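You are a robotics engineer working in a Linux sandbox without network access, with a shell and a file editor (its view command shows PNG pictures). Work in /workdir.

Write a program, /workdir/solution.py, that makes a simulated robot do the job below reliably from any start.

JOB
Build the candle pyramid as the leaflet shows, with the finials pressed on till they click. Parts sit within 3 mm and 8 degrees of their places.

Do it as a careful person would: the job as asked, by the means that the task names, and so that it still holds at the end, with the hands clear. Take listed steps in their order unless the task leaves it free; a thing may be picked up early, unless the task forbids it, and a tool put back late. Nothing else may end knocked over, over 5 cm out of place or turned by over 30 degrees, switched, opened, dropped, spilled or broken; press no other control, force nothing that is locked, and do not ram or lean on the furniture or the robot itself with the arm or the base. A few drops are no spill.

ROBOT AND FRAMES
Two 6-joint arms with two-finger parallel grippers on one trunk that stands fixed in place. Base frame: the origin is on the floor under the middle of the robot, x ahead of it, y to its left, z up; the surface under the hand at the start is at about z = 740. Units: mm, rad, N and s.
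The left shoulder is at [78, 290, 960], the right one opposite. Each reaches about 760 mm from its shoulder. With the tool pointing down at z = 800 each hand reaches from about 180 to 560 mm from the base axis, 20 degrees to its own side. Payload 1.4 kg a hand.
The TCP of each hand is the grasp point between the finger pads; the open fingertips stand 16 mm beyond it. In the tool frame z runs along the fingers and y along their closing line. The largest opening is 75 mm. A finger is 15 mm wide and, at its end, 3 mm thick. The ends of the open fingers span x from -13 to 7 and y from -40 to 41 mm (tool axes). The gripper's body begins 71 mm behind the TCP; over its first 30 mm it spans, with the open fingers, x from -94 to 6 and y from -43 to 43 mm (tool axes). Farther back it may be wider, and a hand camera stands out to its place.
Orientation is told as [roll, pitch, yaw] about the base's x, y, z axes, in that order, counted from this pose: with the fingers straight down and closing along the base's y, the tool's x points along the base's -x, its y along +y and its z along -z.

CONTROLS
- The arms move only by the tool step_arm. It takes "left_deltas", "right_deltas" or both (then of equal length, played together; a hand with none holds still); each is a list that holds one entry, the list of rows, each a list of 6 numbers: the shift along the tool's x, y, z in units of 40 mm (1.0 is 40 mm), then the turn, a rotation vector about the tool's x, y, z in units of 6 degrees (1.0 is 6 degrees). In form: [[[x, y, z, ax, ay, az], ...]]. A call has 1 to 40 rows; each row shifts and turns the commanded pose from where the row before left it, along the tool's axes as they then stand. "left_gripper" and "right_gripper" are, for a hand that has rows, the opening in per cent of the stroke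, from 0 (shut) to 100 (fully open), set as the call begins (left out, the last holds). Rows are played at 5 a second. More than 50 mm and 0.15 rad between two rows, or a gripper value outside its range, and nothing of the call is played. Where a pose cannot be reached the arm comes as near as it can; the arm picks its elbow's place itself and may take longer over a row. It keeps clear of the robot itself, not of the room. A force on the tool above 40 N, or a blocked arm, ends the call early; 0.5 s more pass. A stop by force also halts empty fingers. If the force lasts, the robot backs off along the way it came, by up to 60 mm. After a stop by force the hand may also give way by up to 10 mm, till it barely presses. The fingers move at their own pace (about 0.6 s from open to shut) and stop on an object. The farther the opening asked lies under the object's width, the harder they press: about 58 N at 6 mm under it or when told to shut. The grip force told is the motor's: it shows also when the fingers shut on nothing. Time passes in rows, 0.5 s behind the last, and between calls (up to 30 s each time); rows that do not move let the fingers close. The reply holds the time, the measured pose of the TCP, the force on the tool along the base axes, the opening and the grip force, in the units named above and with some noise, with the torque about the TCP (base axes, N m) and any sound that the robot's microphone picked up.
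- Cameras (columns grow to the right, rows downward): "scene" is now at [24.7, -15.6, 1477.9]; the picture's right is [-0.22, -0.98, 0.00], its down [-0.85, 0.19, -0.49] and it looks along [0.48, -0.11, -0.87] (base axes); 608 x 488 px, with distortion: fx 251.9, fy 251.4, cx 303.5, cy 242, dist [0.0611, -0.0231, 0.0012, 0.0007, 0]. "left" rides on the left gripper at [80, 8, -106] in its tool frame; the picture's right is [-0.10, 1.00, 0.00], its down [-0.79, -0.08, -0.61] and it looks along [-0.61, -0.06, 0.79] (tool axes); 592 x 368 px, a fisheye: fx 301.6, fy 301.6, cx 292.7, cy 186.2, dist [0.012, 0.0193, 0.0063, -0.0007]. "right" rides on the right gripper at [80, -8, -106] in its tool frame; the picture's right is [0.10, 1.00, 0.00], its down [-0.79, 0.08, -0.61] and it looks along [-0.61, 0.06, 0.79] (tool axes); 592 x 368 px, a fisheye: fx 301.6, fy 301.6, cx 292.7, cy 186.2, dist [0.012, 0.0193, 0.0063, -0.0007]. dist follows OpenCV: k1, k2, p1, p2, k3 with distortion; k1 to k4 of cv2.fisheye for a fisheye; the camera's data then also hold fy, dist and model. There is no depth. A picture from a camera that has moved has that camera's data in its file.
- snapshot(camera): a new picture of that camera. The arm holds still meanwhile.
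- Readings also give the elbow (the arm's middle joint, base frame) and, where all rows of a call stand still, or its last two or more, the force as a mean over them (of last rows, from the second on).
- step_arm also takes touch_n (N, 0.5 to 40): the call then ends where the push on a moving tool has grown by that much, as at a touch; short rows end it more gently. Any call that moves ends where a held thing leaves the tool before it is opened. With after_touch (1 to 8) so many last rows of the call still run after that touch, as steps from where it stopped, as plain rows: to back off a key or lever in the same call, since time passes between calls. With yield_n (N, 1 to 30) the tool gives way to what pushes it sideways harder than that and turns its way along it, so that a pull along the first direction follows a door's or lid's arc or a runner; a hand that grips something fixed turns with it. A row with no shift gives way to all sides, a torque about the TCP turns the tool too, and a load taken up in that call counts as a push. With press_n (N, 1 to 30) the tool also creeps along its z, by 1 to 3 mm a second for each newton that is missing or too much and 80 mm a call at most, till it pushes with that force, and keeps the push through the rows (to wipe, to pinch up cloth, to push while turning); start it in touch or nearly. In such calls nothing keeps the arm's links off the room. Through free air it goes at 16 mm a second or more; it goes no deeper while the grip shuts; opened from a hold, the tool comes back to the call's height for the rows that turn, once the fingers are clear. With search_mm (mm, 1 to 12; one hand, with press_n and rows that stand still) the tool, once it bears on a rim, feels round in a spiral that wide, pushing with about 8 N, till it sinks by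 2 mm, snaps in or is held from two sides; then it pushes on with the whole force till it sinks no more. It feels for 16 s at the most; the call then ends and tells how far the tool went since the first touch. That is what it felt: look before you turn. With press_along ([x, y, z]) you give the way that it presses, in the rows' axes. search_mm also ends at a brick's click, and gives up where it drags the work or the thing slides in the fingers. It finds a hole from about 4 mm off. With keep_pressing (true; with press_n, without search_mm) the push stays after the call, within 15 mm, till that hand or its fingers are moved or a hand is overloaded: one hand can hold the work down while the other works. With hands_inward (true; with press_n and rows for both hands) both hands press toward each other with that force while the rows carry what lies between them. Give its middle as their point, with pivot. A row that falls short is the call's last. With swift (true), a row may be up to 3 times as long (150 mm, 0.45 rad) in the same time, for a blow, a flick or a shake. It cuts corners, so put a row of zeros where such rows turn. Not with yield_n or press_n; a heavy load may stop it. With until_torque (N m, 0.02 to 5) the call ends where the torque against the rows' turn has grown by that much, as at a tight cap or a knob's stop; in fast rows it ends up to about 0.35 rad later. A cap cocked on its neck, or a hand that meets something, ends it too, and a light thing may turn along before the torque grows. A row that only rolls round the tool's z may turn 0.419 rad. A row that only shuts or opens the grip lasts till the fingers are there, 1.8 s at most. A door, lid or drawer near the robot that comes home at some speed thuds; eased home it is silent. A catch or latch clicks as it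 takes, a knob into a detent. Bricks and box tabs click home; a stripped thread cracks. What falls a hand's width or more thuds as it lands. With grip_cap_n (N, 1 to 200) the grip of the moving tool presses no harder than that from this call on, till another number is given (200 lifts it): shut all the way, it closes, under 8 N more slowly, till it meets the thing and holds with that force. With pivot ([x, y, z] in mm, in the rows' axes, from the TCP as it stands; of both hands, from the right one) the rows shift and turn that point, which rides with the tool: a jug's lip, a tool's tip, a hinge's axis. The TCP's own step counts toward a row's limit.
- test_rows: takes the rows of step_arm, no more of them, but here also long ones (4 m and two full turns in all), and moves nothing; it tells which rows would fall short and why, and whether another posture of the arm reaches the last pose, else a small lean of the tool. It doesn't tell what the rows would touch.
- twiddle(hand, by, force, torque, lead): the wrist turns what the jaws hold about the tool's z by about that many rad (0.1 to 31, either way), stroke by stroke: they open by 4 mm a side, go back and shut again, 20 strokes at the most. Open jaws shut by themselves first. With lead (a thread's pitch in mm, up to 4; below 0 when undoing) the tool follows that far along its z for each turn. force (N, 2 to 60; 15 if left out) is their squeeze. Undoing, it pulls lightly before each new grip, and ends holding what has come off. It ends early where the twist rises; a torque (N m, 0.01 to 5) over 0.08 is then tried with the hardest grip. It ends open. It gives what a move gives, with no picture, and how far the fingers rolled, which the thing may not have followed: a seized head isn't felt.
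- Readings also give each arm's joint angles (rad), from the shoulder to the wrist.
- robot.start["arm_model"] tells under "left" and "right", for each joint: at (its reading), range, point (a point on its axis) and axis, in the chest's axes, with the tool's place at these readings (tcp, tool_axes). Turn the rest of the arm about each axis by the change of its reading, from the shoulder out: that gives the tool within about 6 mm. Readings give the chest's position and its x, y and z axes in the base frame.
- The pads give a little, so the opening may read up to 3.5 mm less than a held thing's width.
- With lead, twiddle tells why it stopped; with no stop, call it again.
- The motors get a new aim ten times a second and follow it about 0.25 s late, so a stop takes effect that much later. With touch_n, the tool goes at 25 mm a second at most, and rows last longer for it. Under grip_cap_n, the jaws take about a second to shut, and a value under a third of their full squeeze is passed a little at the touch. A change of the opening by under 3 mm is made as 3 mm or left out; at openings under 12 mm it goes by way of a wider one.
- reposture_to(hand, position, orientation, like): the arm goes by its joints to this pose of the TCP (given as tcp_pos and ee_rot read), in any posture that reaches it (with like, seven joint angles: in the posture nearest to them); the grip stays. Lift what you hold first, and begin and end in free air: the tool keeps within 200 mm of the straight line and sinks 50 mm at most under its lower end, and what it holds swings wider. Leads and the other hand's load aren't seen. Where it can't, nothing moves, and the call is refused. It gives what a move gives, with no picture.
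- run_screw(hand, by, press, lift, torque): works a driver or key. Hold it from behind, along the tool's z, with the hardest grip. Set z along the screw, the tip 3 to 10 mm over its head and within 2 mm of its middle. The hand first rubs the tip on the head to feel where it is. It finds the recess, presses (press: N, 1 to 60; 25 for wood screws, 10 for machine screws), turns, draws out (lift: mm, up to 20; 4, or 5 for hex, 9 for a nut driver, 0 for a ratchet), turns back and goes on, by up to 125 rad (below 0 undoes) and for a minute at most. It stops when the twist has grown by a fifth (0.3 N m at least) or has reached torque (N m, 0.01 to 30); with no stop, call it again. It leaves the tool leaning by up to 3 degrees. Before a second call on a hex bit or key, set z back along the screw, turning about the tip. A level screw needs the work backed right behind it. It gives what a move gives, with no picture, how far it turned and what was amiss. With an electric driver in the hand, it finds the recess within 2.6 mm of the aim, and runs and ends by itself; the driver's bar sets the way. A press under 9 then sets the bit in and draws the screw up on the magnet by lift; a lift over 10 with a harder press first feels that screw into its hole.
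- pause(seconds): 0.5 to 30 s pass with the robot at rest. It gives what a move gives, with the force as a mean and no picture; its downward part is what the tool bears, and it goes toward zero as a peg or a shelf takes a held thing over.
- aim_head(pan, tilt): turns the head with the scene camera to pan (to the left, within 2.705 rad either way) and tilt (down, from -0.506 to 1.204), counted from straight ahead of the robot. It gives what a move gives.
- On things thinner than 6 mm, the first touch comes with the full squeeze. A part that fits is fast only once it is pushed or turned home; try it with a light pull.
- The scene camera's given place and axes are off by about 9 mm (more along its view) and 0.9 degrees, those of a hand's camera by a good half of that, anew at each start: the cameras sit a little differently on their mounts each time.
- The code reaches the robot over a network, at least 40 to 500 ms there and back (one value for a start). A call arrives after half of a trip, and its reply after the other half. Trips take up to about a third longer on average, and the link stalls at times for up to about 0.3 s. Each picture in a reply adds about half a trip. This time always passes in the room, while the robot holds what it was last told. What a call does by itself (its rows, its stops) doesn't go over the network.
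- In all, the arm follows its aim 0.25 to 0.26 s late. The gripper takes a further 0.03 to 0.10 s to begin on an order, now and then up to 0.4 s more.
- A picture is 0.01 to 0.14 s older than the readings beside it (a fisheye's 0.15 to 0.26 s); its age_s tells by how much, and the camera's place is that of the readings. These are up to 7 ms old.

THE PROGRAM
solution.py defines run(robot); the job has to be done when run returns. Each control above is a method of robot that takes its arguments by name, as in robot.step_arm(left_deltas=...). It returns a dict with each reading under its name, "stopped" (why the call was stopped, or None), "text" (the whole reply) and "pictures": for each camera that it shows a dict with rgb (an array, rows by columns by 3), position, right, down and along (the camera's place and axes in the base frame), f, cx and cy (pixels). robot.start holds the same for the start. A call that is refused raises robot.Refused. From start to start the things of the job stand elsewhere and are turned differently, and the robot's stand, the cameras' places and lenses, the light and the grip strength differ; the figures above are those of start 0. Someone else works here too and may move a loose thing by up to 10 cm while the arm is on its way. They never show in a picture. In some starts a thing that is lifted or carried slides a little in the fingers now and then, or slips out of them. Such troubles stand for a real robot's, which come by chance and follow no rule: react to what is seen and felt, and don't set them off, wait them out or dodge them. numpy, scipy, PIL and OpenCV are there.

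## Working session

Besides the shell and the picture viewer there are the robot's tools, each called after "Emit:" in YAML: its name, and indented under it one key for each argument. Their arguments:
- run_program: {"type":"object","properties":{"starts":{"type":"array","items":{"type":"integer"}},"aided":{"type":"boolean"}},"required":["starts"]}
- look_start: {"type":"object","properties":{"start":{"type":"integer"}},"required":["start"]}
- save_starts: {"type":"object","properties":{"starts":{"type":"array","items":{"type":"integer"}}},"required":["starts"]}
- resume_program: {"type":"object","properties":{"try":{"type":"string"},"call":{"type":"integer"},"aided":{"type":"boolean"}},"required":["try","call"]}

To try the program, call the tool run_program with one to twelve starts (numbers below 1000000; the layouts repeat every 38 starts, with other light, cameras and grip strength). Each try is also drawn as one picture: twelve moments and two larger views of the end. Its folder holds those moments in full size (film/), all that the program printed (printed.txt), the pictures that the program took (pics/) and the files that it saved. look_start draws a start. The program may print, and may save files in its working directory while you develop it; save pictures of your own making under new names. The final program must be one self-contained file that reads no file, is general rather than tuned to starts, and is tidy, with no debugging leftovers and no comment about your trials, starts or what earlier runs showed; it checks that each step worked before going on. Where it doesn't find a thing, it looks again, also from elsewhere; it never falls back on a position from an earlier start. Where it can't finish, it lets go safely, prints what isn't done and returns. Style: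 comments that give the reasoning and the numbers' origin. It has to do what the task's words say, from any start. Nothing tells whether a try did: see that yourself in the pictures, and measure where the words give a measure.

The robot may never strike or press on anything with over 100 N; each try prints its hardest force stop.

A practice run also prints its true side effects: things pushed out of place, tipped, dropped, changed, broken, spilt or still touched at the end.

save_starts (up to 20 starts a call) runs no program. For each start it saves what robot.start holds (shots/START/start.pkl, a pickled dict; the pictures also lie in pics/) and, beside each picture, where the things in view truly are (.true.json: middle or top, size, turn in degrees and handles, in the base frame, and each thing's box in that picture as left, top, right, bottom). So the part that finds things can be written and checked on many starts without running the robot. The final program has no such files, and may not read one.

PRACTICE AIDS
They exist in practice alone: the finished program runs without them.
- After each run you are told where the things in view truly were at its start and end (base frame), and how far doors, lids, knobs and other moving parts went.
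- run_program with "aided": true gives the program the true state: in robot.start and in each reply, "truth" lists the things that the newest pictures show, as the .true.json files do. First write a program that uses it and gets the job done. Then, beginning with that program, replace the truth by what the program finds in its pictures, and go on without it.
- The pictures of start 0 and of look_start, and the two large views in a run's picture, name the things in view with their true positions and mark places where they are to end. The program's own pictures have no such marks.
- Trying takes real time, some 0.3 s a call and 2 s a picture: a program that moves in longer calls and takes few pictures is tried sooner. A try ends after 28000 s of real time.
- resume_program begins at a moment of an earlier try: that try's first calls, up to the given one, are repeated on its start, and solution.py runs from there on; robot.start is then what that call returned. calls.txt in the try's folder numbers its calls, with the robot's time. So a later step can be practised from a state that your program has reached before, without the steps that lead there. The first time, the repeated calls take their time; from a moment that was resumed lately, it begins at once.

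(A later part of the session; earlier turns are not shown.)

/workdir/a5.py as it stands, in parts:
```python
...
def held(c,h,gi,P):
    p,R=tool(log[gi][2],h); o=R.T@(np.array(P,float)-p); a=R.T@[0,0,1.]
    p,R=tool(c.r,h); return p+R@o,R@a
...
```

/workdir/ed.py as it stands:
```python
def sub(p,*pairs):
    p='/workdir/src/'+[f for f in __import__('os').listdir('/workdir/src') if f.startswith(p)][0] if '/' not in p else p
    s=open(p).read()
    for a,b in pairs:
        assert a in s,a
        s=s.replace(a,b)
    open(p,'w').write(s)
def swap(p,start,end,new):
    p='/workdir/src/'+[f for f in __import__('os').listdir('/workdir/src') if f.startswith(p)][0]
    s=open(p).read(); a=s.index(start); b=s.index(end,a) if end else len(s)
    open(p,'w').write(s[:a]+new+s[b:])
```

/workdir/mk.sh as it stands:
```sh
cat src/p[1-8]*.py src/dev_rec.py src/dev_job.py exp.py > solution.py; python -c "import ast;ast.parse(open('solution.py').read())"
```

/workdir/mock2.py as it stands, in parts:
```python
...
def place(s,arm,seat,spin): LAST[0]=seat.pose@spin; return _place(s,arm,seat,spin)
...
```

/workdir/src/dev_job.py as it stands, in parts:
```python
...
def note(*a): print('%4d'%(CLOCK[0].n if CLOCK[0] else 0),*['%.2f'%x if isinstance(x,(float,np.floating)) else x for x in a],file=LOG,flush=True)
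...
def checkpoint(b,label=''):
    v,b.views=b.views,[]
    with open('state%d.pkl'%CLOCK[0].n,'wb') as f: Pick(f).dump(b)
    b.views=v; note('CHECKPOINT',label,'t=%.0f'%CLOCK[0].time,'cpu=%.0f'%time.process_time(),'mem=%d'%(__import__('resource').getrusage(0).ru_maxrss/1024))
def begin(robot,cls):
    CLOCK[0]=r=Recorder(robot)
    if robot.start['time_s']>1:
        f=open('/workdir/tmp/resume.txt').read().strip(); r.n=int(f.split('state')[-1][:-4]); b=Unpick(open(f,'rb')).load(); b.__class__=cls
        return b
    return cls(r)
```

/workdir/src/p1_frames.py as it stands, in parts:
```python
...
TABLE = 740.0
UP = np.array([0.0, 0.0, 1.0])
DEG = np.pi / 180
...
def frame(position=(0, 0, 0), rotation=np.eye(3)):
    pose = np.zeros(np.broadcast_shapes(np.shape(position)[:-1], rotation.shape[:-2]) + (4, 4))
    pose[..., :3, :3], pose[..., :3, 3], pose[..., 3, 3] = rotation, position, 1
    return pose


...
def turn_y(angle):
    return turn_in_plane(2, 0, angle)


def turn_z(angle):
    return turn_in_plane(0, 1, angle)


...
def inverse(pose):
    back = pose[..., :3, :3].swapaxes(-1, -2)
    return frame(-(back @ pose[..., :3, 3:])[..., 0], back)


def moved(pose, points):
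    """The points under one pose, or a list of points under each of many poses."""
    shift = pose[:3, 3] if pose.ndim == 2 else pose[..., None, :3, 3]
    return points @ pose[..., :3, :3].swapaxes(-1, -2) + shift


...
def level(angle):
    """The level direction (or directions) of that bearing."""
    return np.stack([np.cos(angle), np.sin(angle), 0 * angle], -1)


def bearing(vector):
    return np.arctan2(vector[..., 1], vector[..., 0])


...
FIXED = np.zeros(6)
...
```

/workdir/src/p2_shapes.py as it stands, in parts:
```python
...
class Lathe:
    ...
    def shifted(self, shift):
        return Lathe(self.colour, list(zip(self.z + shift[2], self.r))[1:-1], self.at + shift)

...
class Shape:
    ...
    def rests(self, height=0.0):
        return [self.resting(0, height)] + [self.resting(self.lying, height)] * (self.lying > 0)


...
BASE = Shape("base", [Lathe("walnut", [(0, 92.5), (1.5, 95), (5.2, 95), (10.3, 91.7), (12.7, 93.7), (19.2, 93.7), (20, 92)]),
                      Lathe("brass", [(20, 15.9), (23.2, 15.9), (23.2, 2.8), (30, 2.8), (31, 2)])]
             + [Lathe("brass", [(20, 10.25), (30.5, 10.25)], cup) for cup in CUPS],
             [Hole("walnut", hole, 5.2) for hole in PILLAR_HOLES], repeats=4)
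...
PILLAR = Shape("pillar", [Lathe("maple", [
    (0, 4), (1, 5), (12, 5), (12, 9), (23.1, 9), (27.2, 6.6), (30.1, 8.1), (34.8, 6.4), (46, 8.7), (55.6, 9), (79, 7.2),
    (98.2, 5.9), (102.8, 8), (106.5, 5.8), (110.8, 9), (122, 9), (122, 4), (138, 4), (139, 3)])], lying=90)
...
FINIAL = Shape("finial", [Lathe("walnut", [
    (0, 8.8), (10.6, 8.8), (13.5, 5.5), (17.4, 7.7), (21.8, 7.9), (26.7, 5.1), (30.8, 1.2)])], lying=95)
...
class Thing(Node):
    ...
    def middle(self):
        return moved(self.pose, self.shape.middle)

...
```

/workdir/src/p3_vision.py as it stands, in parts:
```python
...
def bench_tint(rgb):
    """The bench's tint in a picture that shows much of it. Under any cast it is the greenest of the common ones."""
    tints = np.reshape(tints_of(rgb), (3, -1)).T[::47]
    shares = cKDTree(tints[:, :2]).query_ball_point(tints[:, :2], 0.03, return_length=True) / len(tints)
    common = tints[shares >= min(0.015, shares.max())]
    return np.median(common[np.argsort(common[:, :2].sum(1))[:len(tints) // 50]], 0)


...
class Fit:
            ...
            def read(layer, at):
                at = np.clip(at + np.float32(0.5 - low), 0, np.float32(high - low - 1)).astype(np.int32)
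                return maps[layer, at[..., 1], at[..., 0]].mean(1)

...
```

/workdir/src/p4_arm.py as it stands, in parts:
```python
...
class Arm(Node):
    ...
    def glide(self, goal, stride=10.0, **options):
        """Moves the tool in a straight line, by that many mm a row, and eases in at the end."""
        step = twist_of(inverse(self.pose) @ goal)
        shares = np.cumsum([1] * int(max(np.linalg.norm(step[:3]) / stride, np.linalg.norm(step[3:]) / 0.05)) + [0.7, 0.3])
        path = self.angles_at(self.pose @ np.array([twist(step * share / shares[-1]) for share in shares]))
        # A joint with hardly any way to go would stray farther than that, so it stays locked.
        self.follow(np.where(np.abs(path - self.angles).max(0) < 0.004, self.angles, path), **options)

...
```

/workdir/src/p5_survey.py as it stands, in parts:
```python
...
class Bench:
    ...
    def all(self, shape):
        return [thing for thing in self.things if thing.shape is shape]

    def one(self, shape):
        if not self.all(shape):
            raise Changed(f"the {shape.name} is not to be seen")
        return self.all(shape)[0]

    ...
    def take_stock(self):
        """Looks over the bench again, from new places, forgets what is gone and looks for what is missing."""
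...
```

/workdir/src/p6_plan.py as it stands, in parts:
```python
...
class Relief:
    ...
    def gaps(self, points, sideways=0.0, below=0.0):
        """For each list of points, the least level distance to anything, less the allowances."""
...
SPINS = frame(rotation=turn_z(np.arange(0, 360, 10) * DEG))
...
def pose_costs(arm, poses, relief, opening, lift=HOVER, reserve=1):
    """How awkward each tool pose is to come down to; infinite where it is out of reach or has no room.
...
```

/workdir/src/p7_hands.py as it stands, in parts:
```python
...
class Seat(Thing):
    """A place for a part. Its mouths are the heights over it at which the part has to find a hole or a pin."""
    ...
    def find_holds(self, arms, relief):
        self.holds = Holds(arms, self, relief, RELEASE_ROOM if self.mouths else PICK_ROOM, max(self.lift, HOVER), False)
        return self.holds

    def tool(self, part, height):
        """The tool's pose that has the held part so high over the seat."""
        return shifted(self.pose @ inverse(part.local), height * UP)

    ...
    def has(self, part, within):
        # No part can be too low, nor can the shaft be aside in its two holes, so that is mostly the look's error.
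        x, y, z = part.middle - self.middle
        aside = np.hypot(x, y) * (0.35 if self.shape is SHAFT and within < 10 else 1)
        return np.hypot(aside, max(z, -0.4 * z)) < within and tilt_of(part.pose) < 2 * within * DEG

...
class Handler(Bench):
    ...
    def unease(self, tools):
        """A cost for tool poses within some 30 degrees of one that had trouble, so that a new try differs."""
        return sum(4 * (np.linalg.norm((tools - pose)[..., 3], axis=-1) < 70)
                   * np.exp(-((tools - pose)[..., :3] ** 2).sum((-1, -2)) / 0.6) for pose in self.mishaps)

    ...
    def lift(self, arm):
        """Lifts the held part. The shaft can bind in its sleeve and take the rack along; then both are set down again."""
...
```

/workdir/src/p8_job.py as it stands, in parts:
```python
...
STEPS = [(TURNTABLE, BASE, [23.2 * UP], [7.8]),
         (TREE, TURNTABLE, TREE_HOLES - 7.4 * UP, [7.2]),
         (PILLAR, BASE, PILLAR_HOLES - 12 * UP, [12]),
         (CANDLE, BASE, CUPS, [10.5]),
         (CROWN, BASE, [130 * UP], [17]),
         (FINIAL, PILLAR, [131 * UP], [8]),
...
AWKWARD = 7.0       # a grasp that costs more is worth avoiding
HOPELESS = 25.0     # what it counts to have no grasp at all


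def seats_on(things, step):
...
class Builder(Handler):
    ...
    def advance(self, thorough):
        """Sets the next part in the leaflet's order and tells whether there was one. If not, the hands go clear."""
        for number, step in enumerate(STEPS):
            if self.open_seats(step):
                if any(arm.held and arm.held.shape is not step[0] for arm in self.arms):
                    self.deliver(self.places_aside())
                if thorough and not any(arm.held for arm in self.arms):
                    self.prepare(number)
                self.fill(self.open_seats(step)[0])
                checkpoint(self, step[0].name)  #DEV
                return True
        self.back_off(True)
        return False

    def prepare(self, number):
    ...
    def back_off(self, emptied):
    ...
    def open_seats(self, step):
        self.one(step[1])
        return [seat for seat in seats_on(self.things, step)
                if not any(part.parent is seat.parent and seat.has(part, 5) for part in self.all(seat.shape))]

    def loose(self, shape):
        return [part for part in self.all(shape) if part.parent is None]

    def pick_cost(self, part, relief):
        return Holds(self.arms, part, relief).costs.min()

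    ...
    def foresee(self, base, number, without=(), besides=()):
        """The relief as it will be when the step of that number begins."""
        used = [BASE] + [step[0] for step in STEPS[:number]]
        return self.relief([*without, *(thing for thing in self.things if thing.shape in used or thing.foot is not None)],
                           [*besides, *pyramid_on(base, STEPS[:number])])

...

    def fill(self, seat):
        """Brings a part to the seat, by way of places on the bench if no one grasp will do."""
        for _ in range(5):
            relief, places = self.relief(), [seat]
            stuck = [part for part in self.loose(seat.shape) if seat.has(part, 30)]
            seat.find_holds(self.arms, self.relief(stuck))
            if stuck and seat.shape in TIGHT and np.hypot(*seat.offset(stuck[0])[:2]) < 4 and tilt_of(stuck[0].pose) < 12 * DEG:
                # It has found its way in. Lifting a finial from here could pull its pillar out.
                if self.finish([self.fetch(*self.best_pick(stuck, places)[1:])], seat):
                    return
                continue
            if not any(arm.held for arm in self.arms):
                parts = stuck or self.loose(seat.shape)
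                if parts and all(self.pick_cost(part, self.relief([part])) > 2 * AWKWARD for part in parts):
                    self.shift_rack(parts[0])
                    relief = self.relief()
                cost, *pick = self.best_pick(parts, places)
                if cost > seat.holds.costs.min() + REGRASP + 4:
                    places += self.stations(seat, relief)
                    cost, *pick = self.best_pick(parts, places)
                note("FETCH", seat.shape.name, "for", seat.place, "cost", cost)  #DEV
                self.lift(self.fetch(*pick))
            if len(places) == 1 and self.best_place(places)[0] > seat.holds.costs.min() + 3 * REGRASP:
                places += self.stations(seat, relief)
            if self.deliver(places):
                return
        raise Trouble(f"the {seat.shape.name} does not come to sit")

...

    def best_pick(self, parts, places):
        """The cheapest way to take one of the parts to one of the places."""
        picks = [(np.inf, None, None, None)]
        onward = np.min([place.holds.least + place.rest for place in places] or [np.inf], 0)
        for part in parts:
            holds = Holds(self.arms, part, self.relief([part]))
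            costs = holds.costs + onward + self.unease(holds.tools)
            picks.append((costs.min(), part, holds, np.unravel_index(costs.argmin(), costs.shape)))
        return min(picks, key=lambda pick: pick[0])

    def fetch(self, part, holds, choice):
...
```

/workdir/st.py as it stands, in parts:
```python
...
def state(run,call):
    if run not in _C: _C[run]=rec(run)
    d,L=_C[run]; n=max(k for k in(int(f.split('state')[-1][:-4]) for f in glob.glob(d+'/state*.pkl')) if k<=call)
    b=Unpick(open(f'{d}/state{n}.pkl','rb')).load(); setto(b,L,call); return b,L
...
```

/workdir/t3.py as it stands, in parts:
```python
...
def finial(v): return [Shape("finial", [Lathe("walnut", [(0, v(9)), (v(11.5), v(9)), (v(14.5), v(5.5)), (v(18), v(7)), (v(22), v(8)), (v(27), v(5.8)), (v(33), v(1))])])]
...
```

```bash
cd /workdir && cp -r src tmp/src_bak5 && cat > tmp/e54.py <<'E'
import sys; sys.path.insert(0,'/workdir')
from ed import *
sub('p8',('''                    self.prepare(number)
''','''                    self.prepare(number)
                for _ in range(8 if thorough and step[0] is PILLAR else 0):
                    if not any(self.rake_in(finial, self.open_seats(step)[0]) for finial in self.loose(FINIAL)):
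                        break
'''),
('''    def fill(self, seat):
''','''    def rake_in(self, finial, seat):
        """Draws a finial nearer that lies beyond the fingers' reach, and tells whether it has.

        The rake is the foot of a pillar, which then stays in the hand for the next stroke, or for that seat.
        """
        strokes, relief = self.strokes_for(finial), self.relief([finial])
        if strokes and not any(arm.held for arm in self.arms):
            onward = np.min([start.find_holds(self.arms, relief).least + start.rest for start, _ in strokes], 0)
            cost, *pick = self.best_pick(self.loose(PILLAR), [seat], onward + 0 * seat.find_holds(self.arms, relief).least)
            note("RAKE pick", cost, onward.min())  #DEV
            if cost < np.inf:
                self.lift(self.fetch(*pick))
        choices = []
        for arm, (start, way) in itertools.product([arm for arm in self.arms if arm.held], strokes):
            tools = start.pose @ SPINS @ inverse(arm.held.local)
            costs = np.max([pose_costs(arm, shifted(tools, share * way), relief, arm.opening, start.lift) for share in (0, 0.5, 1)], 0)
            costs += start.rest + self.unease(tools)
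            if costs.min() < np.inf:
                choices.append((costs.min(), arm, Seat(PILLAR, finial, start.local @ SPINS[costs.argmin()]), way))
        if choices:
            _, arm, start, way = min(choices, key=lambda choice: choice[0])
            note("RAKE", finial.middle, finial.pose[:3, 2], "way", way, "pillar", start.pose[:3, 2], "cost", _, start.rest)  #DEV
            self.place(arm, start)
            arm.glide(shifted(start.tool(arm.held, -2), way), 4.0, learn=False)
            self.things.remove(finial)
            self.back_off(False)
            self.take_stock()
            checkpoint(self, "rake")  #DEV
        return bool(choices)

    def strokes_for(self, finial):
        """For a finial that needs them, pairs of a pillar's place behind it and the way to draw it from there."""
        if any(np.hypot(*(finial.middle - arm.calibration.root)[:2]) < SURE_REACH for arm in self.arms):
            return []
        now, later = self.relief([finial]), self.foresee(self.one(BASE), 6, self.all(FINIAL))
        if self.pick_cost(finial, later) < 2 * AWKWARD:
            return []
        spot, strokes = np.r_[finial.middle[:2], TABLE], []
        for direction in level(np.arange(100, 261, 20) * DEG):
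            # It turns as it is pushed, so a goal is the better the more of its turns can be picked up there.
            cost = min([HOPELESS] + [length / 25 + np.mean([
                min(self.pick_cost(Thing(FINIAL, frame(spot + length * direction, turn_z(spin * DEG)) @ FINIAL.rests()[1], FIXED), later), HOPELESS)
                for spin in (0, 45, 90, 135)]) for length in (45, 90, 135) if now.gaps(spot + np.outer(range(20, length, 5), direction)) >= 15])
            for arm, slant in itertools.product(self.arms, (5, 20, 35)) if cost < HOPELESS else ():
                pose = frame(spot - (FINIAL.reach + 11) * direction + 8 * UP, turn_z(bearing(spot - arm.calibration.root)) @ turn_y(-slant * DEG))
                if now.gaps(moved(shifted(pose, np.outer(range(0, 61, 10), direction)), PILLAR.skin)).min() >= 6:
                    strokes.append((Seat(PILLAR, finial, inverse(finial.pose) @ pose), 60 * direction))
                    strokes[-1][0].rest = cost + slant / 15
        return strokes

    def fill(self, seat):
'''),
('''    def best_pick(self, parts, places):
        """The cheapest way to take one of the parts to one of the places."""
        picks = [(np.inf, None, None, None)]
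        onward = np.min([place.holds.least + place.rest for place in places] or [np.inf], 0)
''','''    def best_pick(self, parts, places, detour=0.0):
        """The cheapest way to take one of the parts to one of the places."""
        picks = [(np.inf, None, None, None)]
        onward = detour + np.min([place.holds.least + place.rest for place in places] or [np.inf], 0)
'''),
('''HOPELESS = 25.0     # what it counts to have no grasp at all
''','''HOPELESS = 25.0     # what it counts to have no grasp at all
SURE_REACH = 630.0  # from an arm's root, to a part that lies on the bench
'''))
E
python tmp/e54.py && python - <<'E'
import re
p='/workdir/src/dev_job.py'; s=open(p).read()
s=s.replace("b.__class__=cls\n","b.__class__=cls\n        if not hasattr(b,'casts'): b.casts=old_casts(f)\n")
s+='''def old_casts(f):
    import glob
    return {c:bench_tint(cv2.imread(sorted(glob.glob(os.path.dirname(f)+'/pics/*_%s.*g'%c))[0])[...,::-1]) for c in('left','right','scene')}
'''
open(p,'w').write(s)
E
bash mk.sh; ls runs/038_start24/pics | head -8; cat mock2.py | head -80; cat mall.sh
```

```text
000_left.json
000_left.png
000_right.json
000_right.png
000_scene.json
000_scene.png
005_scene.json
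005_scene.png
"""Runs solution.py's job on a saved survey with a friction-band arm and no vision. usage: mock2.py N"""
import os; os.environ['OMP_NUM_THREADS']='1'; os.environ['OPENBLAS_NUM_THREADS']='1'
import sys,pickle
N=sys.argv[1]; os.makedirs(f'/workdir/tmp/m{N}',exist_ok=True); os.chdir(f'/workdir/tmp/m{N}')
exec(compile(open('/workdir/solution.py').read(),'/workdir/solution.py','exec'))
rng=np.random.default_rng(0); B=[None]
class Mock:
    pushing=False
    class Refused(Exception): pass
    def __init__(s):
        s.start=pickle.load(open(f'/workdir/shots/{int(N)%38}/start.pkl','rb')); s.t=0
        s.q={h:Arm(s,h).motors for h in('left','right')}; s.P={h:tool_pose(q) for h,q in s.q.items()}; s.o={h:75. for h in s.q}; s.w=18
    def rep(s):
        r=dict(text='',heard='snap' if s.pushing else None,stopped=None,time_s=s.t,pictures={})
        for h,f in(('left',-1),('right',1)):
            q=s.q[h]; P=tool_pose(q); r[h+'_tcp_pos']=P[:3,3]+[60,-300*f,960]; r[h+'_ee_rot']=Rotation.from_matrix(P[:3,:3]@attitude(0,0)).as_euler('xyz')
            r[h+'_joint angles']=[f*q[0],q[1],0,q[2],q[3],f*q[4]+np.pi/2,f*q[5]]; r[h+'_opening']=s.o[h]; r[h+'_wrist_force']=[0,0,0]
        return r
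    def step_arm(s,**k):
        s.t+=.7; F=np.array([0.0135, 0.024, 0.018, 0.024, 0.022, 0.017])
        for h in s.q:
            e=rng.normal(size=3)*.3
            if h+'_gripper' in k: s.o[h]=k[h+'_gripper']*.75 or s.w-1.5
            for row in k.get(h+'_deltas',[[]])[0]:
                row=np.array(row); assert np.linalg.norm(row[:3])<1.25 and np.linalg.norm(row[3:])<1.43
                s.P[h]=s.P[h]@twist(row*np.repeat([40,6*DEG],3)); a=tool_angles(shifted(s.P[h],e)); s.q[h]=np.clip(s.q[h],a-F,a+F); s.t+=.2
        return s.rep()
    def pause(s,**k): return s.rep()
    aim_head=pause
def survey(b,pan):
    d=pickle.load(open(f'/workdir/tmp/survey_{N}.pkl','rb')); b.clutter=d['clutter']; b.bare=d['bare']; b.errors=[0]; S={s.name:s for s in ALL_SHAPES}
    b.things=[Thing(S[k],p,STANDING) for k,p in d['things']]
    for a,(c,m) in zip(b.arms,d['cal']): a.calibration=Calibration(a.side,c if len(c)==22 else np.r_[c[:10],0,0,0,c[16:]]); a.mount=m; a.drop_trim(); a.sweep(a.parked)
Bench.survey=survey; Handler.look=lambda s,arms,sub,*a,**k:np.full((len(sub),len(arms)),.8); M=Mock(); _pick=Handler.grasp; Handler.identify=lambda *a:None
def pick(s,arm,part,tool,opening,width): M.w=width; _pick(s,arm,part,tool,opening,width)
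Handler.grasp=pick; checkpoint=lambda b,l='':note('CHECKPOINT',l,'t=%.0f cpu=%.0f mem=%d'%(M.t,time.process_time(),__import__('resource').getrusage(0).ru_maxrss/1024)); _place=Handler.place; _rel=Handler.release; LAST=[None]
def place(s,arm,seat,spin): LAST[0]=seat.pose@spin; return _place(s,arm,seat,spin)
def release(s,arm):
    p=arm.held; _rel(s,arm)
    if p: p.local=LAST[0]

_push=Arm.push
def push(s,*a):
    M.pushing=True; _push(s,*a); M.pushing=False
Arm.push=push; Bench.fallen=lambda s:[]; Bench.take_stock=lambda s:None
if os.path.exists('/workdir/mock_more.py'): exec(open('/workdir/mock_more.py').read())
run(M)
# mall.sh N...
cd /workdir; printf '%s\n' "$@" | xargs -P2 -I{} sh -c 'python mock2.py {} >/dev/null 2>&1'
for n in "$@"; do echo -n "== $n: "; grep "base move" tmp/m$n/log.txt | tail -1 | awk '{$1="";print}' | tr -d '\n'; grep -E "^ *[0-9]+ .*(FETCH|TROUBLE|DONE|CLEAR|station)|^[A-Za-z]*Error" tmp/m$n/log.txt | sed -E 's/^ *[0-9]+ +//; s/FETCH (..)[a-z ]*for \[[^]]*\] cost ([0-9inf]*).*/\1\2/; s/deliver station.*/S/; s/ +/ /g' | tr '\n' ' '; grep CHECKP tmp/m$n/log.txt | tail -1 | grep -o "cpu=.*"; done
```

```bash
cd /workdir && cat > tmp/e55.py <<'E'
import sys; sys.path.insert(0,'/workdir')
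from ed import *
sub('p8',('''            onward = np.min([start.find_holds(self.arms, relief).least + start.rest for start, _ in strokes], 0)
            cost, *pick = self.best_pick(self.loose(PILLAR), [seat], onward + 0 * seat.find_holds(self.arms, relief).least)
            note("RAKE pick", cost, onward.min())  #DEV
''','''            seat.find_holds(self.arms, relief)
            detour = np.min([start.find_holds(self.arms, relief).least + start.rest for start, _ in strokes], 0)
            cost, *pick = self.best_pick(self.loose(PILLAR), [seat], detour)
            note("RAKE pick", cost, detour.min())  #DEV
'''))
E
python tmp/e55.py; bash mk.sh; cat > tmp/r1.py <<'E'
import sys; A=sys.argv[1:]
exec(open('/workdir/st.py').read())
for x in A:
    run,c=x.split(':'); b,L=state(run,int(c))
    for f in b.loose(FINIAL):
        t=time.process_time(); S=b.strokes_for(f)
        if S: print(x,f.middle,'t',time.process_time()-t)
        r=b.relief([f])
        for s,w in S:
            h=s.find_holds(b.arms,r); print('  ',round(bearing(w)/DEG)%360,s.pose[:3,2],'%.1f'%s.rest,h.costs.min((1,2,3)))
        if S:
            seat=b.open_seats(STEPS[2])[0]; seat.find_holds(b.arms,r)
            d=np.min([s.holds.least+s.rest for s,_ in S],0); p=b.best_pick(b.loose(PILLAR),[seat],d); print(p[0],p[3],'t',time.process_time()-t)
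E
python tmp/r1.py 038_start24:367 038_start33:264; cat mock_more.py
```

```text
038_start24:367 [736.58  25.95 748.43] t 3.306779883
   200 [-0.08  0.03  1.  ] 14.7 [4.15  inf]
   200 [-0.32  0.13  0.94] 15.7 [2.28 8.27]
   200 [-0.53  0.22  0.82] 16.7 [2.81  inf]
   200 [-0.08 -0.04  1.  ] 14.7 [4.5 inf]
   200 [-0.31 -0.15  0.94] 15.7 [5.15 3.39]
   200 [-0.52 -0.25  0.82] 16.7 [14.41  1.89]
   220 [-0.08  0.03  1.  ] 11.4 [4.66  inf]
   220 [-0.32  0.13  0.94] 12.4 [2.   7.82]
   220 [-0.53  0.22  0.82] 13.4 [2.28  inf]
   220 [-0.08 -0.04  1.  ] 11.4 [4.02  inf]
   220 [-0.31 -0.15  0.94] 12.4 [4.7  3.74]
   220 [-0.52 -0.25  0.82] 13.4 [8.36 1.7 ]
   240 [-0.08  0.03  1.  ] 17.0 [ 4.48 27.19]
   240 [-0.32  0.13  0.94] 18.0 [1.78 6.79]
   240 [-0.53  0.22  0.82] 19.0 [1.59  inf]
   240 [-0.08 -0.04  1.  ] 17.0 [ 3.51 21.39]
   240 [-0.31 -0.15  0.94] 18.0 [4.34 3.11]
   240 [-0.52 -0.25  0.82] 19.0 [6.14 1.61]
16.52631082979613 (np.int64(0), np.int64(18), np.int64(0), np.int64(0)) t 4.096525787
038_start33:264 [688.17  -1.33 748.34] t 2.4806154739999995
   160 [-0.08  0.04  1.  ] 14.5 [1.89 2.16]
   160 [-0.31  0.15  0.94] 15.5 [1.31 2.77]
   160 [-0.51  0.25  0.82] 16.5 [1.16 4.31]
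   160 [-0.08 -0.04  1.  ] 14.5 [1.98 1.86]
   160 [-0.31 -0.15  0.94] 15.5 [2.6  1.16]
   160 [-0.52 -0.25  0.82] 16.5 [4.01 0.91]
   180 [-0.08  0.04  1.  ] 9.4 [1.9  2.45]
   180 [-0.31  0.15  0.94] 10.4 [1.51 3.04]
   180 [-0.51  0.25  0.82] 11.4 [1.4  5.38]
   180 [-0.08 -0.04  1.  ] 9.4 [1.92 2.05]
   180 [-0.31 -0.15  0.94] 10.4 [2.81 1.22]
   180 [-0.52 -0.25  0.82] 11.4 [3.79 0.91]
   200 [-0.08  0.04  1.  ] 8.6 [1.88 2.57]
   200 [-0.31  0.15  0.94] 9.6 [1.45 3.19]
   200 [-0.51  0.25  0.82] 10.6 [1.47 5.7 ]
   200 [-0.08 -0.04  1.  ] 8.6 [1.81 2.17]
   200 [-0.31 -0.15  0.94] 9.6 [2.43 1.26]
   200 [-0.52 -0.25  0.82] 10.6 [3.57 0.91]
   220 [-0.08  0.04  1.  ] 8.9 [1.71 2.55]
   220 [-0.31  0.15  0.94] 9.9 [1.36 3.22]
   220 [-0.51  0.25  0.82] 10.9 [1.85 6.09]
   220 [-0.08 -0.04  1.  ] 8.9 [1.89 2.13]
   220 [-0.31 -0.15  0.94] 9.9 [2.24 1.25]
   220 [-0.52 -0.25  0.82] 10.9 [3.39 0.91]
   240 [-0.08  0.04  1.  ] 10.3 [1.5  2.37]
   240 [-0.31  0.15  0.94] 11.3 [1.16 3.28]
   240 [-0.51  0.25  0.82] 12.3 [1.85 6.48]
   240 [-0.08 -0.04  1.  ] 10.3 [1.75 1.97]
   240 [-0.31 -0.15  0.94] 11.3 [1.98 1.2 ]
   240 [-0.52 -0.25  0.82] 12.3 [2.76 0.91]
   260 [-0.08  0.04  1.  ] 9.9 [1.37 2.08]
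   260 [-0.31  0.15  0.94] 10.9 [1.03 3.21]
   260 [-0.51  0.25  0.82] 11.9 [1.57 6.32]
   260 [-0.08 -0.04  1.  ] 9.9 [1.54 1.77]
   260 [-0.31 -0.15  0.94] 10.9 [1.79 1.13]
   260 [-0.52 -0.25  0.82] 11.9 [2.26 0.91]
13.19126629740544 (np.int64(0), np.int64(17), np.int64(1), np.int64(0)) t 3.6344841269999995
def trouble_hook(b):
    r=b.relief(); h=r.layers[0][100:900,200:1200]; im=cv2.applyColorMap(np.uint8(np.clip(np.sqrt(h.clip(0))*17,0,255)),cv2.COLORMAP_TURBO)[::-1,::-1].copy()
    for t in b.things:
        if t.parent is None and t.shape in GRASPS:
            c=Holds(b.arms,t,b.relief([t])).costs.min()
            if c>20:
                c0=Holds(b.arms,t,Relief([],b.clutter*0)).costs.min()
                note('HARD',t.shape.name,t.middle.round(),t.pose[:3,2].round(1),c,c0); cv2.circle(im,(int(500-t.middle[1]),int(900-t.middle[0])),30,(255,255,255),2)
    cv2.putText(im,N,(10,60),0,2,(255,255,255),3); cv2.imwrite('map.png',im); traceback.print_exc(file=LOG); raise RuntimeError('stop')
```

```bash
cd /workdir && python - <<'E'
p='/workdir/src/dev_job.py'; s=open(p).read()
s=s.replace("def begin(robot,cls):","    if os.path.exists('/workdir/tmp/stop_at') and label==open('/workdir/tmp/stop_at').read().strip(): raise RuntimeError('stop at')\ndef begin(robot,cls):")
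open(p,'w').write(s)
E
bash mk.sh; echo pillar > tmp/stop_at; echo /workdir/runs/038_start24/state367.pkl > tmp/resume.txt; ls tmp/stop_on_trouble
```

```text
ls: cannot access 'tmp/stop_on_trouble': No such file or directory
```

Emit:
resume_program:
  try: "038_start24"
  call: 367
  aided: true

```text
start 24: the program ran to its end; ended at 1453 s after 227 calls; force stops 0; side effects: none; picture: runs/039_start24/film.png
truly, at the start (base frame, mm): pyramid base middle [595.0, 110.0, 755.0], turned -90.0 degrees; maple turntable middle [491.0, -161.0, 753.0], turned 22.0 degrees; cherry crown middle [651.0, -127.0, 752.0], turned -17.0 degrees; fan shaft middle [415.0, -15.0, 825.0], turned -88.0 degrees; vane wheel middle [629.0, 317.0, 763.0], turned -91.0 degrees; maple pillar middle [491.0, 424.0, 822.0], turned -92.0 degrees; turned tree middle [365.0, 96.0, 767.0], turned -156.0 degrees; red candle middle [437.0, 426.0, 780.0], turned -92.0 degrees; maple pillar middle [490.0, 376.0, 822.0], turned -92.0 degrees; turned tree middle [356.0, 335.0, 767.0], turned -146.0 degrees; red candle middle [436.0, 378.0, 780.0], turned -92.0 degrees; maple pillar middle [488.0, 328.0, 822.0], turned -92.0 degrees; turned tree middle [355.0, 190.0, 767.0], turned -52.0 degrees; red candle middle [434.0, 330.0, 780.0], turned -92.0 degrees; maple pillar middle [487.0, 280.0, 822.0], turned -92.0 degrees; turned tree middle [539.0, -73.0, 767.0], turned -79.0 degrees
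truly, at the end (base frame, mm): pyramid base middle [560.0, 91.0, 755.0], turned -51.0 degrees; maple turntable middle [560.0, 91.0, 776.0], turned 42.0 degrees; cherry crown middle [651.0, -127.0, 752.0], turned -17.0 degrees; fan shaft middle [415.0, -15.0, 825.0], turned -92.0 degrees; vane wheel middle [629.0, 317.0, 763.0], turned -91.0 degrees; turned tree middle [537.0, 71.0, 791.0], turned -103.0 degrees; maple pillar middle [489.0, 376.0, 822.0], turned -92.0 degrees; turned tree middle [580.0, 69.0, 791.0], turned 156.0 degrees; red candle middle [436.0, 378.0, 780.0], turned -92.0 degrees; maple pillar middle [488.0, 328.0, 822.0], turned -92.0 degrees; turned tree middle [539.0, 113.0, 791.0], turned -77.0 degrees; red candle middle [434.0, 330.0, 780.0], turned -92.0 degrees; maple pillar middle [618.0, 85.0, 819.0], turned -111.0 degrees; turned tree middle [582.0, 111.0, 791.0], turned -12.0 degrees; red candle middle [432.0, 282.0, 780.0], turned -92.0 degrees; walnut finial middle [653.0, -43.0, 748.0], turned -156.0 degrees
```

```bash
cd /workdir; grep -vE "settle|miss|dipped|  seen|push" runs/039_start24/log.txt | cut -c1-170 | head -70
```

```text
 367 SPIN -3.09
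 367   base move turntable [0. 0. 0.] -3.09 0.00 4.06
 373   look 1 ba69 va84 tu72 arm [-0.5 -1.4  0.4]
 375   look 2 ba62 cr73 tu61 arm [ 0.2  0.5 -0.3]
 376    at grasp [ 0.06 -0.44  1.29]
 377    opening 19.40 21.00 [ -7.52 -14.91  43.91]
 382   look 3 ba64 cr73 tu70 arm [0.1 0.  0.4]
 382   base now [560.56  91.43 764.37] -86.23
 382 SPIN -3.77
 382   base move turntable [0. 0. 0.] -3.77 0.00 4.06
 386   look 4 ba68 cr70 tu73 arm [-0.1 -0.9  0.6]
 389   look 5 ba61 cr72 tu60 arm [-0.1  0.1 -0.2]
 391    at grasp [ 0.13 -0.27  0.4 ]
 392    opening 19.40 21.00 [ -8.31 -14.85  43.22]
 397   look 6 ba63 cr71 tu71 arm [ 0.2 -0.1 -0.1]
 397   base now [560.5   91.88 764.57] -87.58
 397 SPIN -2.42
 397 RAKE pick 16.53 14.36
 397   pick [486.44 281.27 822.36] tilt 0 left 1.08 [ 0.87 -0.   -0.5 ]
 401   look 7 va85 ba68 pi74 arm [ 0.7 -1.2 -0.8]
 404   look 8 va77 ba63 pi73 arm [ 0.1 -0.1 -1. ]
 406    at grasp [0.48 0.75 0.41]
 407    opening 16.70 18 [101.27  -0.2   61.22]
 409   look 9 va80 ba68 pi71 arm [0.  0.  0.1]
 409 RAKE [736.58  25.95 748.43] [ 0.95  0.28 -0.09] way [-45.96 -38.57   0.  ] pillar [-0.53  0.22  0.82] cost 15.97 inf
 414    observer [-136.94 -237.19   58.22] 0.44 116 2
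 418   look 10 va74 ba71 pi74 | va74 ba47 fi35 pi76 arm [0.1 0.6 0.9]
 444   fallen tr87 tr87 tr83 tr86
 444   find finial 0.73/0.79@[733, 2, 748] 0.50/0.51@[468, 586, 756]
 444 CHECKPOINT rake t=1062 cpu=20 mem=264
 444 RAKE [733.41   2.38 748.42] [-0.99 -0.09 -0.09] way [-56.38 -20.52   0.  ] pillar [-0.31  0.14  0.94] cost 13.49 inf
 456    observer [-136.94 -237.19   58.22] 0.65 131 3
 460   look 11 pi75 | va74 ba62 fi52 pi81 arm [ 0.1  0.1 -0.1]
 483   fallen tr88 tr82 tr83 tr88
 483   find finial 0.84/0.80@[695, -29, 748] 0.47/0.44@[467, 578, 755]
 483 CHECKPOINT rake t=1184 cpu=29 mem=264
 483 RAKE [695.11 -29.07 748.38] [-0.51 -0.86 -0.09] way [-60.   0.   0.] pillar [-0.3   0.16  0.94] cost 9.88 inf
 489    observer [-110.04 -190.6    46.78] 0.84 189 4
 493   look 12 pi77 | cr64 va67 ba56 fi57 pi82 arm [ 0.6 -1.6 -1.5]
 524   fallen tr89 tr81 tr81 tr84
 524   find finial 0.82/0.80@[655, -43, 748] 0.48/0.49@[467, 576, 756]
 524 CHECKPOINT rake t=1308 cpu=38 mem=264
 524   deliver SEAT [618.62  85.55 817.76] 0.85 [ 0.82 -0.3  -0.49]
 533    observer [  -0.   -220.08   46.78] 0.74 226 22
 544   look 13 cr71 pi78 | va69 ba62 pi56 arm [ 0.6 -1.9 -0.5]
 548   look 14 cr72 pi78 | va74 ba62 pi56 arm [-0.2 -0.3 -0.3]
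 552   look 15 cr72 pi79 | va74 ba61 pi57 arm [ 0.  -0.4  0.1]
 556   look 16 cr75 pi79 | va74 ba61 pi53 arm [ 0.1 -0.1 -0.2]
 560   look 17 cr72 pi78 | va76 ba61 pi61 arm [-0.5 -0.2 -0.1]
 569   look 18 cr73 pi78 | va74 ba63 pi61 arm [ 0.4 -0.1  0.2]
 573   look 19 cr72 pi78 | va75 ba60 pi57 arm [-0.2  0.3 -0.1]
 581   look 20 cr73 pi79 | va75 ba60 pi57 arm [ 0.1 -0.1  0.3]
 585   look 21 cr73 pi79 | va73 ba60 pi60 arm [-0.5 -0.1 -0.3]
 592   look 22 cr71 pi79 | va74 ba60 pi65 arm [ 0.8  1.3 -1. ]
 592 RESULT [ 0.36 -0.51 -0.17] 0.27
 592   fallen tr42 tr46 tr47 tr49 pi78
 594 CHECKPOINT pillar t=1452 cpu=43 mem=264
Traceback (most recent call last):
  File "solution.py", line 2591, in run
    try: b.build(); note('DONE')
         ~~~~~~~^^
  File "solution.py", line 2112, in build
    if not self.persist():
           ~~~~~~~~~~~~^^
  File "solution.py", line 2161, in persist
    return self.advance(attempt < 5)
           ~~~~~~~~~~~~^^^^^^^^^^^^^
  File "solution.py", line 2128, in advance
    checkpoint(self, step[0].name)  #DEV
    ~~~~~~~~~~^^^^^^^^^^^^^^^^^^^^
```

```bash
cd /workdir && rm tmp/stop_at; for s in 21 26 27 34 36; do echo "== $s"; grep -n "TROUBLE" runs/038_start$s/log.txt | cut -c1-140; done; grep -B9 "does not get to where" runs/038_start26/log.txt | cut -c1-160
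```

```text
== 21
283: 441 TROUBLE the pillar does not go in
== 26
370: 646 TROUBLE the left arm does not get to where it is sent
714:1297 TROUBLE the left arm does not get to where it is sent
== 27
665:1092 TROUBLE the fan shaft does not go in
== 34
604: 959 TROUBLE the right arm does not get to where it is sent
611: 972 TROUBLE the right arm stopped: a row fell short
619: 987 TROUBLE the right arm does not get to where it is sent
687:1120 TROUBLE the left arm does not get to where it is sent
745:1235 TROUBLE the fan shaft is not where it was expected
750:1246 TROUBLE the fan shaft is not where it was seen
765:1298 TROUBLE the left arm has no free way
== 36
709:1140 TROUBLE the fan shaft does not go in
 607   look 87 va72 ba77 ca90 arm [-2.7 -0.5  0.4]
 617     settle 10 [ 0.89 -0.33 -3.9 ] [ 0.08 -0.62  0.06]
 619   look 88 va63 ba69 ca78 arm [-1.3  0.3  2.2]
 627     settle 8 [ 1.74  0.14 -0.15] [-0.13 -0.96 -0.24]
 627    at grasp [-1.74 -0.14  0.15]
 628    opening 12.80 14 [41.42  0.29 36.88]
 630   look 89 va69 ba75 ca83 arm [ 0.3  0.4 -1. ]
 630   deliver SEAT [647.52  57.91 792.46] 4.62 [ 0.34 -0.79 -0.51]
 646     settle 13 [-4.51  0.65  9.28] [0.28 1.35 0.  ]
 646 TROUBLE the left arm does not get to where it is sent
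--
1262    at grasp [ 0.13 -0.53  0.06]
1263    opening 16.30 18 [30.54  0.43 32.21]
1265   look 171 ba71 va69 arm [ 0.3  0.1 -1. ]
1265   deliver SEAT [580.22  13.7  941.29] 1.19 [ 0.69 -0.33 -0.65]
1274     settle 7 [-1.83  1.13  1.59] [0.31 0.62 0.02]
1280     settle 5 [-1.36  1.07 -1.11] [-0.04 -0.08 -0.11]
1280    observer [ -70.89 -264.55   58.22] 0.75 335 15
1283   look 172 va65 | wi93 ba59 fa62 va56 arm [-1.7 -0.6 -0. ]
1297     settle 13 [-3.6   1.94 -7.85] [-0.03  0.01 -0.02]
1297 TROUBLE the left arm does not get to where it is sent
```

```bash
cd /workdir && cat tr.py; python tr.py 038_start26 0 630 647 | cut -c1-200;  python tr.py 038_start26 0 1283 1298 | cut -c1-200
```

```text
"""tr.py RUN ARM FROM TO: per call, joint changes (mrad) and leads at the last moving row"""
import sys; A=sys.argv[1:]
exec(open('/workdir/st.py').read())
run,k,lo,hi=A[0],int(A[1]),int(A[2]),int(A[3]); b,L=state(run,lo); a=b.arms[k]; C=commanded(L,a); prev=None
print('leads',(a.leads.T*1000).round().astype(int).tolist(),'sense',a.sense)
f=lambda v:' '.join('%4d'%x for x in np.round(v*1000))
for i in range(lo,hi+1):
    if i in C:
        q=a.motors_in(L[i][2])
        if prev is None: print('q',q,'scatter',(setto(b,L,i),a.scatter()*1000)[1]); prev=q; p0=np.array(L[i][2][a.name+'_tcp_pos'])
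        print(i,'%2d'%len(C[i]),'dq',f(q-prev),'| lead',f(C[i][-2]-q),'| p',(np.array(L[i][2][a.name+'_tcp_pos'])-p0).round(1).tolist()); prev=q
leads [[2, 1, 2, -8, 10, 3], [9, 27, 17, 23, 21, 14]] sense [ 1 -1 -1 -1 -1 -1]
q [ 0.16  0.17  2.61 -0.72  0.15  0.12] scatter [2.66 3.58 2.93 3.73 2.45 1.83]
631  5 dq    0    0    0    0    0    0 | lead   16   15   -7  -77   34  -11 | p [0.0, 0.0, 0.0]
632 18 dq -391  936 -1720 1094  635  480 | lead  -15   -5   21  -25   28   33 | p [187.8, -284.8, -5.9]
633  6 dq   -5   -1    3   35  -14   21 | lead  -16 -101   80  -45  -13   30 | p [182.2, -284.3, -11.3]
634  6 dq    0  -25   25   16   -9    7 | lead  -18  -99   90  -52  -10   26 | p [177.7, -281.6, -7.4]
635  6 dq   -1  -10   16  -13    4   -2 | lead  -17 -105   85  -96   25    2 | p [176.8, -282.8, -5.4]
636  6 dq    0  -19   -1   10    0    0 | lead    4  -98   87  -51   16    0 | p [177.1, -282.8, 5.0]
637  6 dq    0    0    0    0    0   -1 | lead    4 -100   89  -81   16    0 | p [177.1, -282.7, 5.1]
638  6 dq    0   -1    2   -2    0    0 | lead  -18 -102   88  -79   16    8 | p [176.9, -282.8, 5.0]
639  6 dq    0    0   -9    7    0    0 | lead    4 -105   98  -56   16    7 | p [177.4, -283.0, 7.0]
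640  6 dq    0   -2    0   -7    0    0 | lead    4 -106   99  -96   16    7 | p [178.8, -283.5, 9.1]
641  5 dq    1    2  -32   26    0    0 | lead    3 -102   63  -52   16    8 | p [180.9, -283.7, 16.5]
642  5 dq    0    4  -33   29    0    0 | lead    4  -95   63  -50   16    7 | p [182.3, -284.3, 22.4]
643  5 dq    0    2    2   -1    0    0 | lead    4 -100  112  -78   16    7 | p [181.8, -284.2, 21.0]
644  5 dq    0    0    0    0    0    0 | lead    4 -103  115  -79   16    7 | p [181.8, -284.2, 21.0]
645  5 dq    0    0    0    0    0    0 | lead    4 -107  118  -79   16    7 | p [181.8, -284.2, 21.1]
646  5 dq    0   -1    6   -2    0    0 | lead    4 -109  116  -77   16    7 | p [181.0, -283.9, 19.6]
647  6 dq    1   13 -112   79    0    0 | lead    3  -61   72  -76   16    7 | p [187.7, -285.2, 43.8]
leads [[-6, -54, 91, -76, 3, 20], [13, 28, 38, 19, 18, 18]] sense [ 1 -1 -1 -1 -1 -1]
q [-0.53  0.67  1.03  0.57 -0.06 -0.01] scatter [1.93 3.53 6.23 3.67 1.77 1.7 ]
1284  5 dq    0    0    0    0    0    0 | lead   -1 -136  130  -94  -26    9 | p [0.0, 0.0, 0.0]
1285  6 dq   11   -5   38  -22   27    2 | lead    1 -140  160 -142   13   31 | p [-1.0, 2.6, -9.3]
1286  5 dq    0   12  -35   11   13    0 | lead   -4  -67  119  -77   11    9 | p [1.6, -1.4, -3.6]
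1287  6 dq   -3  -14   38  -11  -12    0 | lead  -24 -139  158 -139  -30   32 | p [-2.3, 0.9, -9.3]
1288  5 dq    0    9  -31   20    0    0 | lead   -4  -66  118  -85  -19   10 | p [-0.9, 0.0, -5.0]
1289  6 dq    0  -15   34  -27   -1    2 | lead   -4 -134  158 -134  -31   31 | p [-1.9, 0.8, -5.9]
1290  6 dq    0   -1    2    8    0    0 | lead   -4 -134  159  -89  -20   11 | p [-3.6, 1.6, -7.5]
1291  5 dq    1   68   -5    4    0    0 | lead   -5  -49   96  -77  -20   10 | p [-1.9, 1.1, -44.2]
1292  5 dq    0  -55  -33   20    0    0 | lead   -4 -136  124  -85  -20   11 | p [-1.2, 0.8, -2.9]
1293  5 dq    0   52  -28   20    0    0 | lead   -4  -63  118  -80  -20   10 | p [1.0, -0.3, -24.1]
1294  5 dq   -1  -42    7   -1    0    0 | lead   -4 -135  167 -113  -19   11 | p [-1.1, 0.5, -3.0]
1295  5 dq    0   -1    2   -1    0    0 | lead   -4 -137  168 -112  -20   10 | p [-1.3, 0.5, -3.2]
1296  5 dq    0   -3    6    0    0    0 | lead   -4 -137  166 -114  -20   10 | p [-2.2, 1.1, -3.9]
1297  5 dq   -1    0    0    0   -1    0 | lead   -3  -84  168 -114  -18   10 | p [-2.3, 1.0, -4.1]
```

```bash
cd /workdir && cat > tmp/q1.py <<'E'
exec(open('/workdir/st.py').read())
b,L=state('038_start26',600)
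for i in (630,631,632,633,634):
    print(i,L[i][0],{k:(len(v[0]) if 'deltas' in k else v) for k,v in L[i][1].items()},L[i][2].get('stopped'),L[i][2].get('time_s'))
    print('   ',[l[:230] for l in L[i][2]['text'].split('\n') if not re.match(r'(right_|chest|head|truth|left_(tcp|ee|ft|open|fing|elbow))',l)][:6])
E
python tmp/q1.py; python tr.py 038_start26 0 600 632 | cut -c1-200
```

```text
630 snapshot {'camera': 'left'} None None
    ['taken']
631 step_arm {'left_deltas': 5} None 1397.3
    ['time_s: 1397.3', 'left_wrist_force: [1.6, 1.5, 2.7]', 'left_joint angles: [-0.159, 0.175, 0.0, 2.609, -0.724, 1.422, -0.115]', "left joints allow a turn about the tool's z of: [1.92, -2.094]", 'stops so far: 1']
632 step_arm {'left_deltas': 18} None 1401.7
    ['time_s: 1401.7', 'left_wrist_force: [-3.4, -0.5, -1.6]', 'left_joint angles: [0.232, 1.11, 0.0, 0.888, 0.37, 0.787, -0.595]', "left joints allow a turn about the tool's z of: [1.396, -2.618]", 'stops so far: 1']
633 step_arm {'left_deltas': 6} None 1403.7
    ['time_s: 1403.7', 'left_wrist_force: [6.7, -1.6, -1.9]', 'left_joint angles: [0.237, 1.108, 0.0, 0.89, 0.405, 0.801, -0.616]', "left joints allow a turn about the tool's z of: [1.396, -2.618]", 'stops so far: 1']
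634 step_arm {'left_deltas': 6} None 1405.7
    ['time_s: 1405.7', 'left_wrist_force: [-9.3, 1.4, -0.9]', 'left_joint angles: [0.237, 1.084, 0.0, 0.915, 0.421, 0.81, -0.623]', "left joints allow a turn about the tool's z of: [1.396, -2.618]", 'stops so far: 1']
leads [[2, 1, 2, -8, 10, 3], [9, 27, 17, 23, 21, 14]] sense [ 1 -1 -1 -1 -1 -1]
q [ 0.13 -0.05  2.53 -0.35  0.1   0.13] scatter [2.69 3.37 2.97 3.5  2.42 1.92]
600 27 dq    0    0    0    0    0    0 | lead   23   -7   62 -145   52  -23 | p [0.0, 0.0, 0.0]
601  6 dq   12   30  -27  -28   12  -18 | lead   25   34   17 -143   56  -22 | p [10.9, 3.5, 4.2]
602  6 dq    5   13   15  -12   17   -5 | lead   21   41   55 -144   51  -20 | p [7.4, 2.1, -4.0]
603  5 dq   -1   12    0  -21    5    0 | lead   15   41   38 -140   56   -7 | p [10.2, 1.4, -4.6]
604  5 dq   -1    3    0    2   -1    0 | lead   15   43   38  -97   31   -7 | p [9.7, 1.1, -6.0]
605  5 dq    1    0    0    2    1    0 | lead   14   43   38  -98   29   -7 | p [9.4, 1.3, -6.3]
606  9 dq   -5  211  106 -292    5    0 | lead  -12   74   25 -159   49   -7 | p [-0.3, -2.9, -68.3]
608  6 dq   23    6    0  -37   12   30 | lead   19   72    9 -150   47   14 | p [4.3, 6.0, -63.8]
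609  6 dq  -11    1    1  -10  -30  -18 | lead   -5   75   -1 -141   -8  -22 | p [5.6, 6.3, -62.7]
610  6 dq   10    8   -1    2   28    0 | lead   18   70   -6 -143   48  -24 | p [4.5, 5.4, -65.4]
611  5 dq    0    3    1  -27    0    0 | lead   13   78   25 -151   33  -13 | p [7.8, 6.1, -62.0]
612  6 dq   -5    2   -3   69    0   -7 | lead   -6   73  -13  -75   33  -19 | p [-1.9, 2.3, -74.1]
613  6 dq    2    7  -10  -41   -2   13 | lead   19   69   -7 -144   34    7 | p [7.6, 5.5, -66.3]
614  5 dq    1   -7    3    0    0    0 | lead   12   77   22 -111   33  -14 | p [7.2, 5.8, -64.4]
615  6 dq    0   13   -4   -9    2  -11 | lead   13   68   -7 -138   48  -19 | p [8.4, 5.4, -66.7]
616  5 dq    0   -9    4    0    0    2 | lead   13   81   21 -110   33  -15 | p [7.9, 5.6, -64.8]
617  5 dq    0    0    5    0    0    0 | lead   14   78   19 -110   32  -13 | p [5.8, 5.2, -66.7]
618 10 dq    0  239   31 -257    0    0 | lead   13   87  -31 -134   32  -12 | p [-0.4, 4.2, -116.8]
620  5 dq    0   -4    7    0    0    0 | lead   13   88  -28 -109   32  -13 | p [-2.6, 4.1, -117.0]
621  5 dq    0    6   -4    0    0    0 | lead   13   86  -31 -108   32  -13 | p [-1.8, 4.3, -118.0]
622  5 dq    0    0   -4    0    0    0 | lead   14   89  -31 -108   32  -13 | p [-0.3, 4.4, -117.3]
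623  5 dq    0    1   -2    0    0    0 | lead   13   90  -33 -108   33  -12 | p [0.2, 4.7, -117.3]
624  5 dq    0    7   -2    0    0    0 | lead   13   84  -34 -108   32  -13 | p [-0.5, 4.7, -119.7]
625  5 dq    0    7    9  -40    0    0 | lead   14   89   -4 -135   33  -13 | p [0.8, 4.9, -117.4]
626  5 dq    0    0    0    0    0    0 | lead   13   91  -34 -108   33  -13 | p [1.0, 5.0, -117.3]
627  5 dq    1    6   -3    0    5    0 | lead   13   88  -34 -107   47  -13 | p [1.1, 4.5, -118.7]
628  4 dq    0    0    0    0    0    0 | lead   13   39   -3 -107   32  -13 | p [1.1, 4.5, -118.6]
629  9 dq   -1 -206    1  192   -1    0 | lead   15   28    3  -87   33  -13 | p [2.2, 4.3, -78.2]
631  5 dq   -2 -130  -43  133   -2   -2 | lead   16   15   -7  -77   34  -11 | p [13.0, 5.4, -41.3]
632 18 dq -391  936 -1720 1094  635  480 | lead  -15   -5   21  -25   28   33 | p [200.8, -279.4, -47.2]
```

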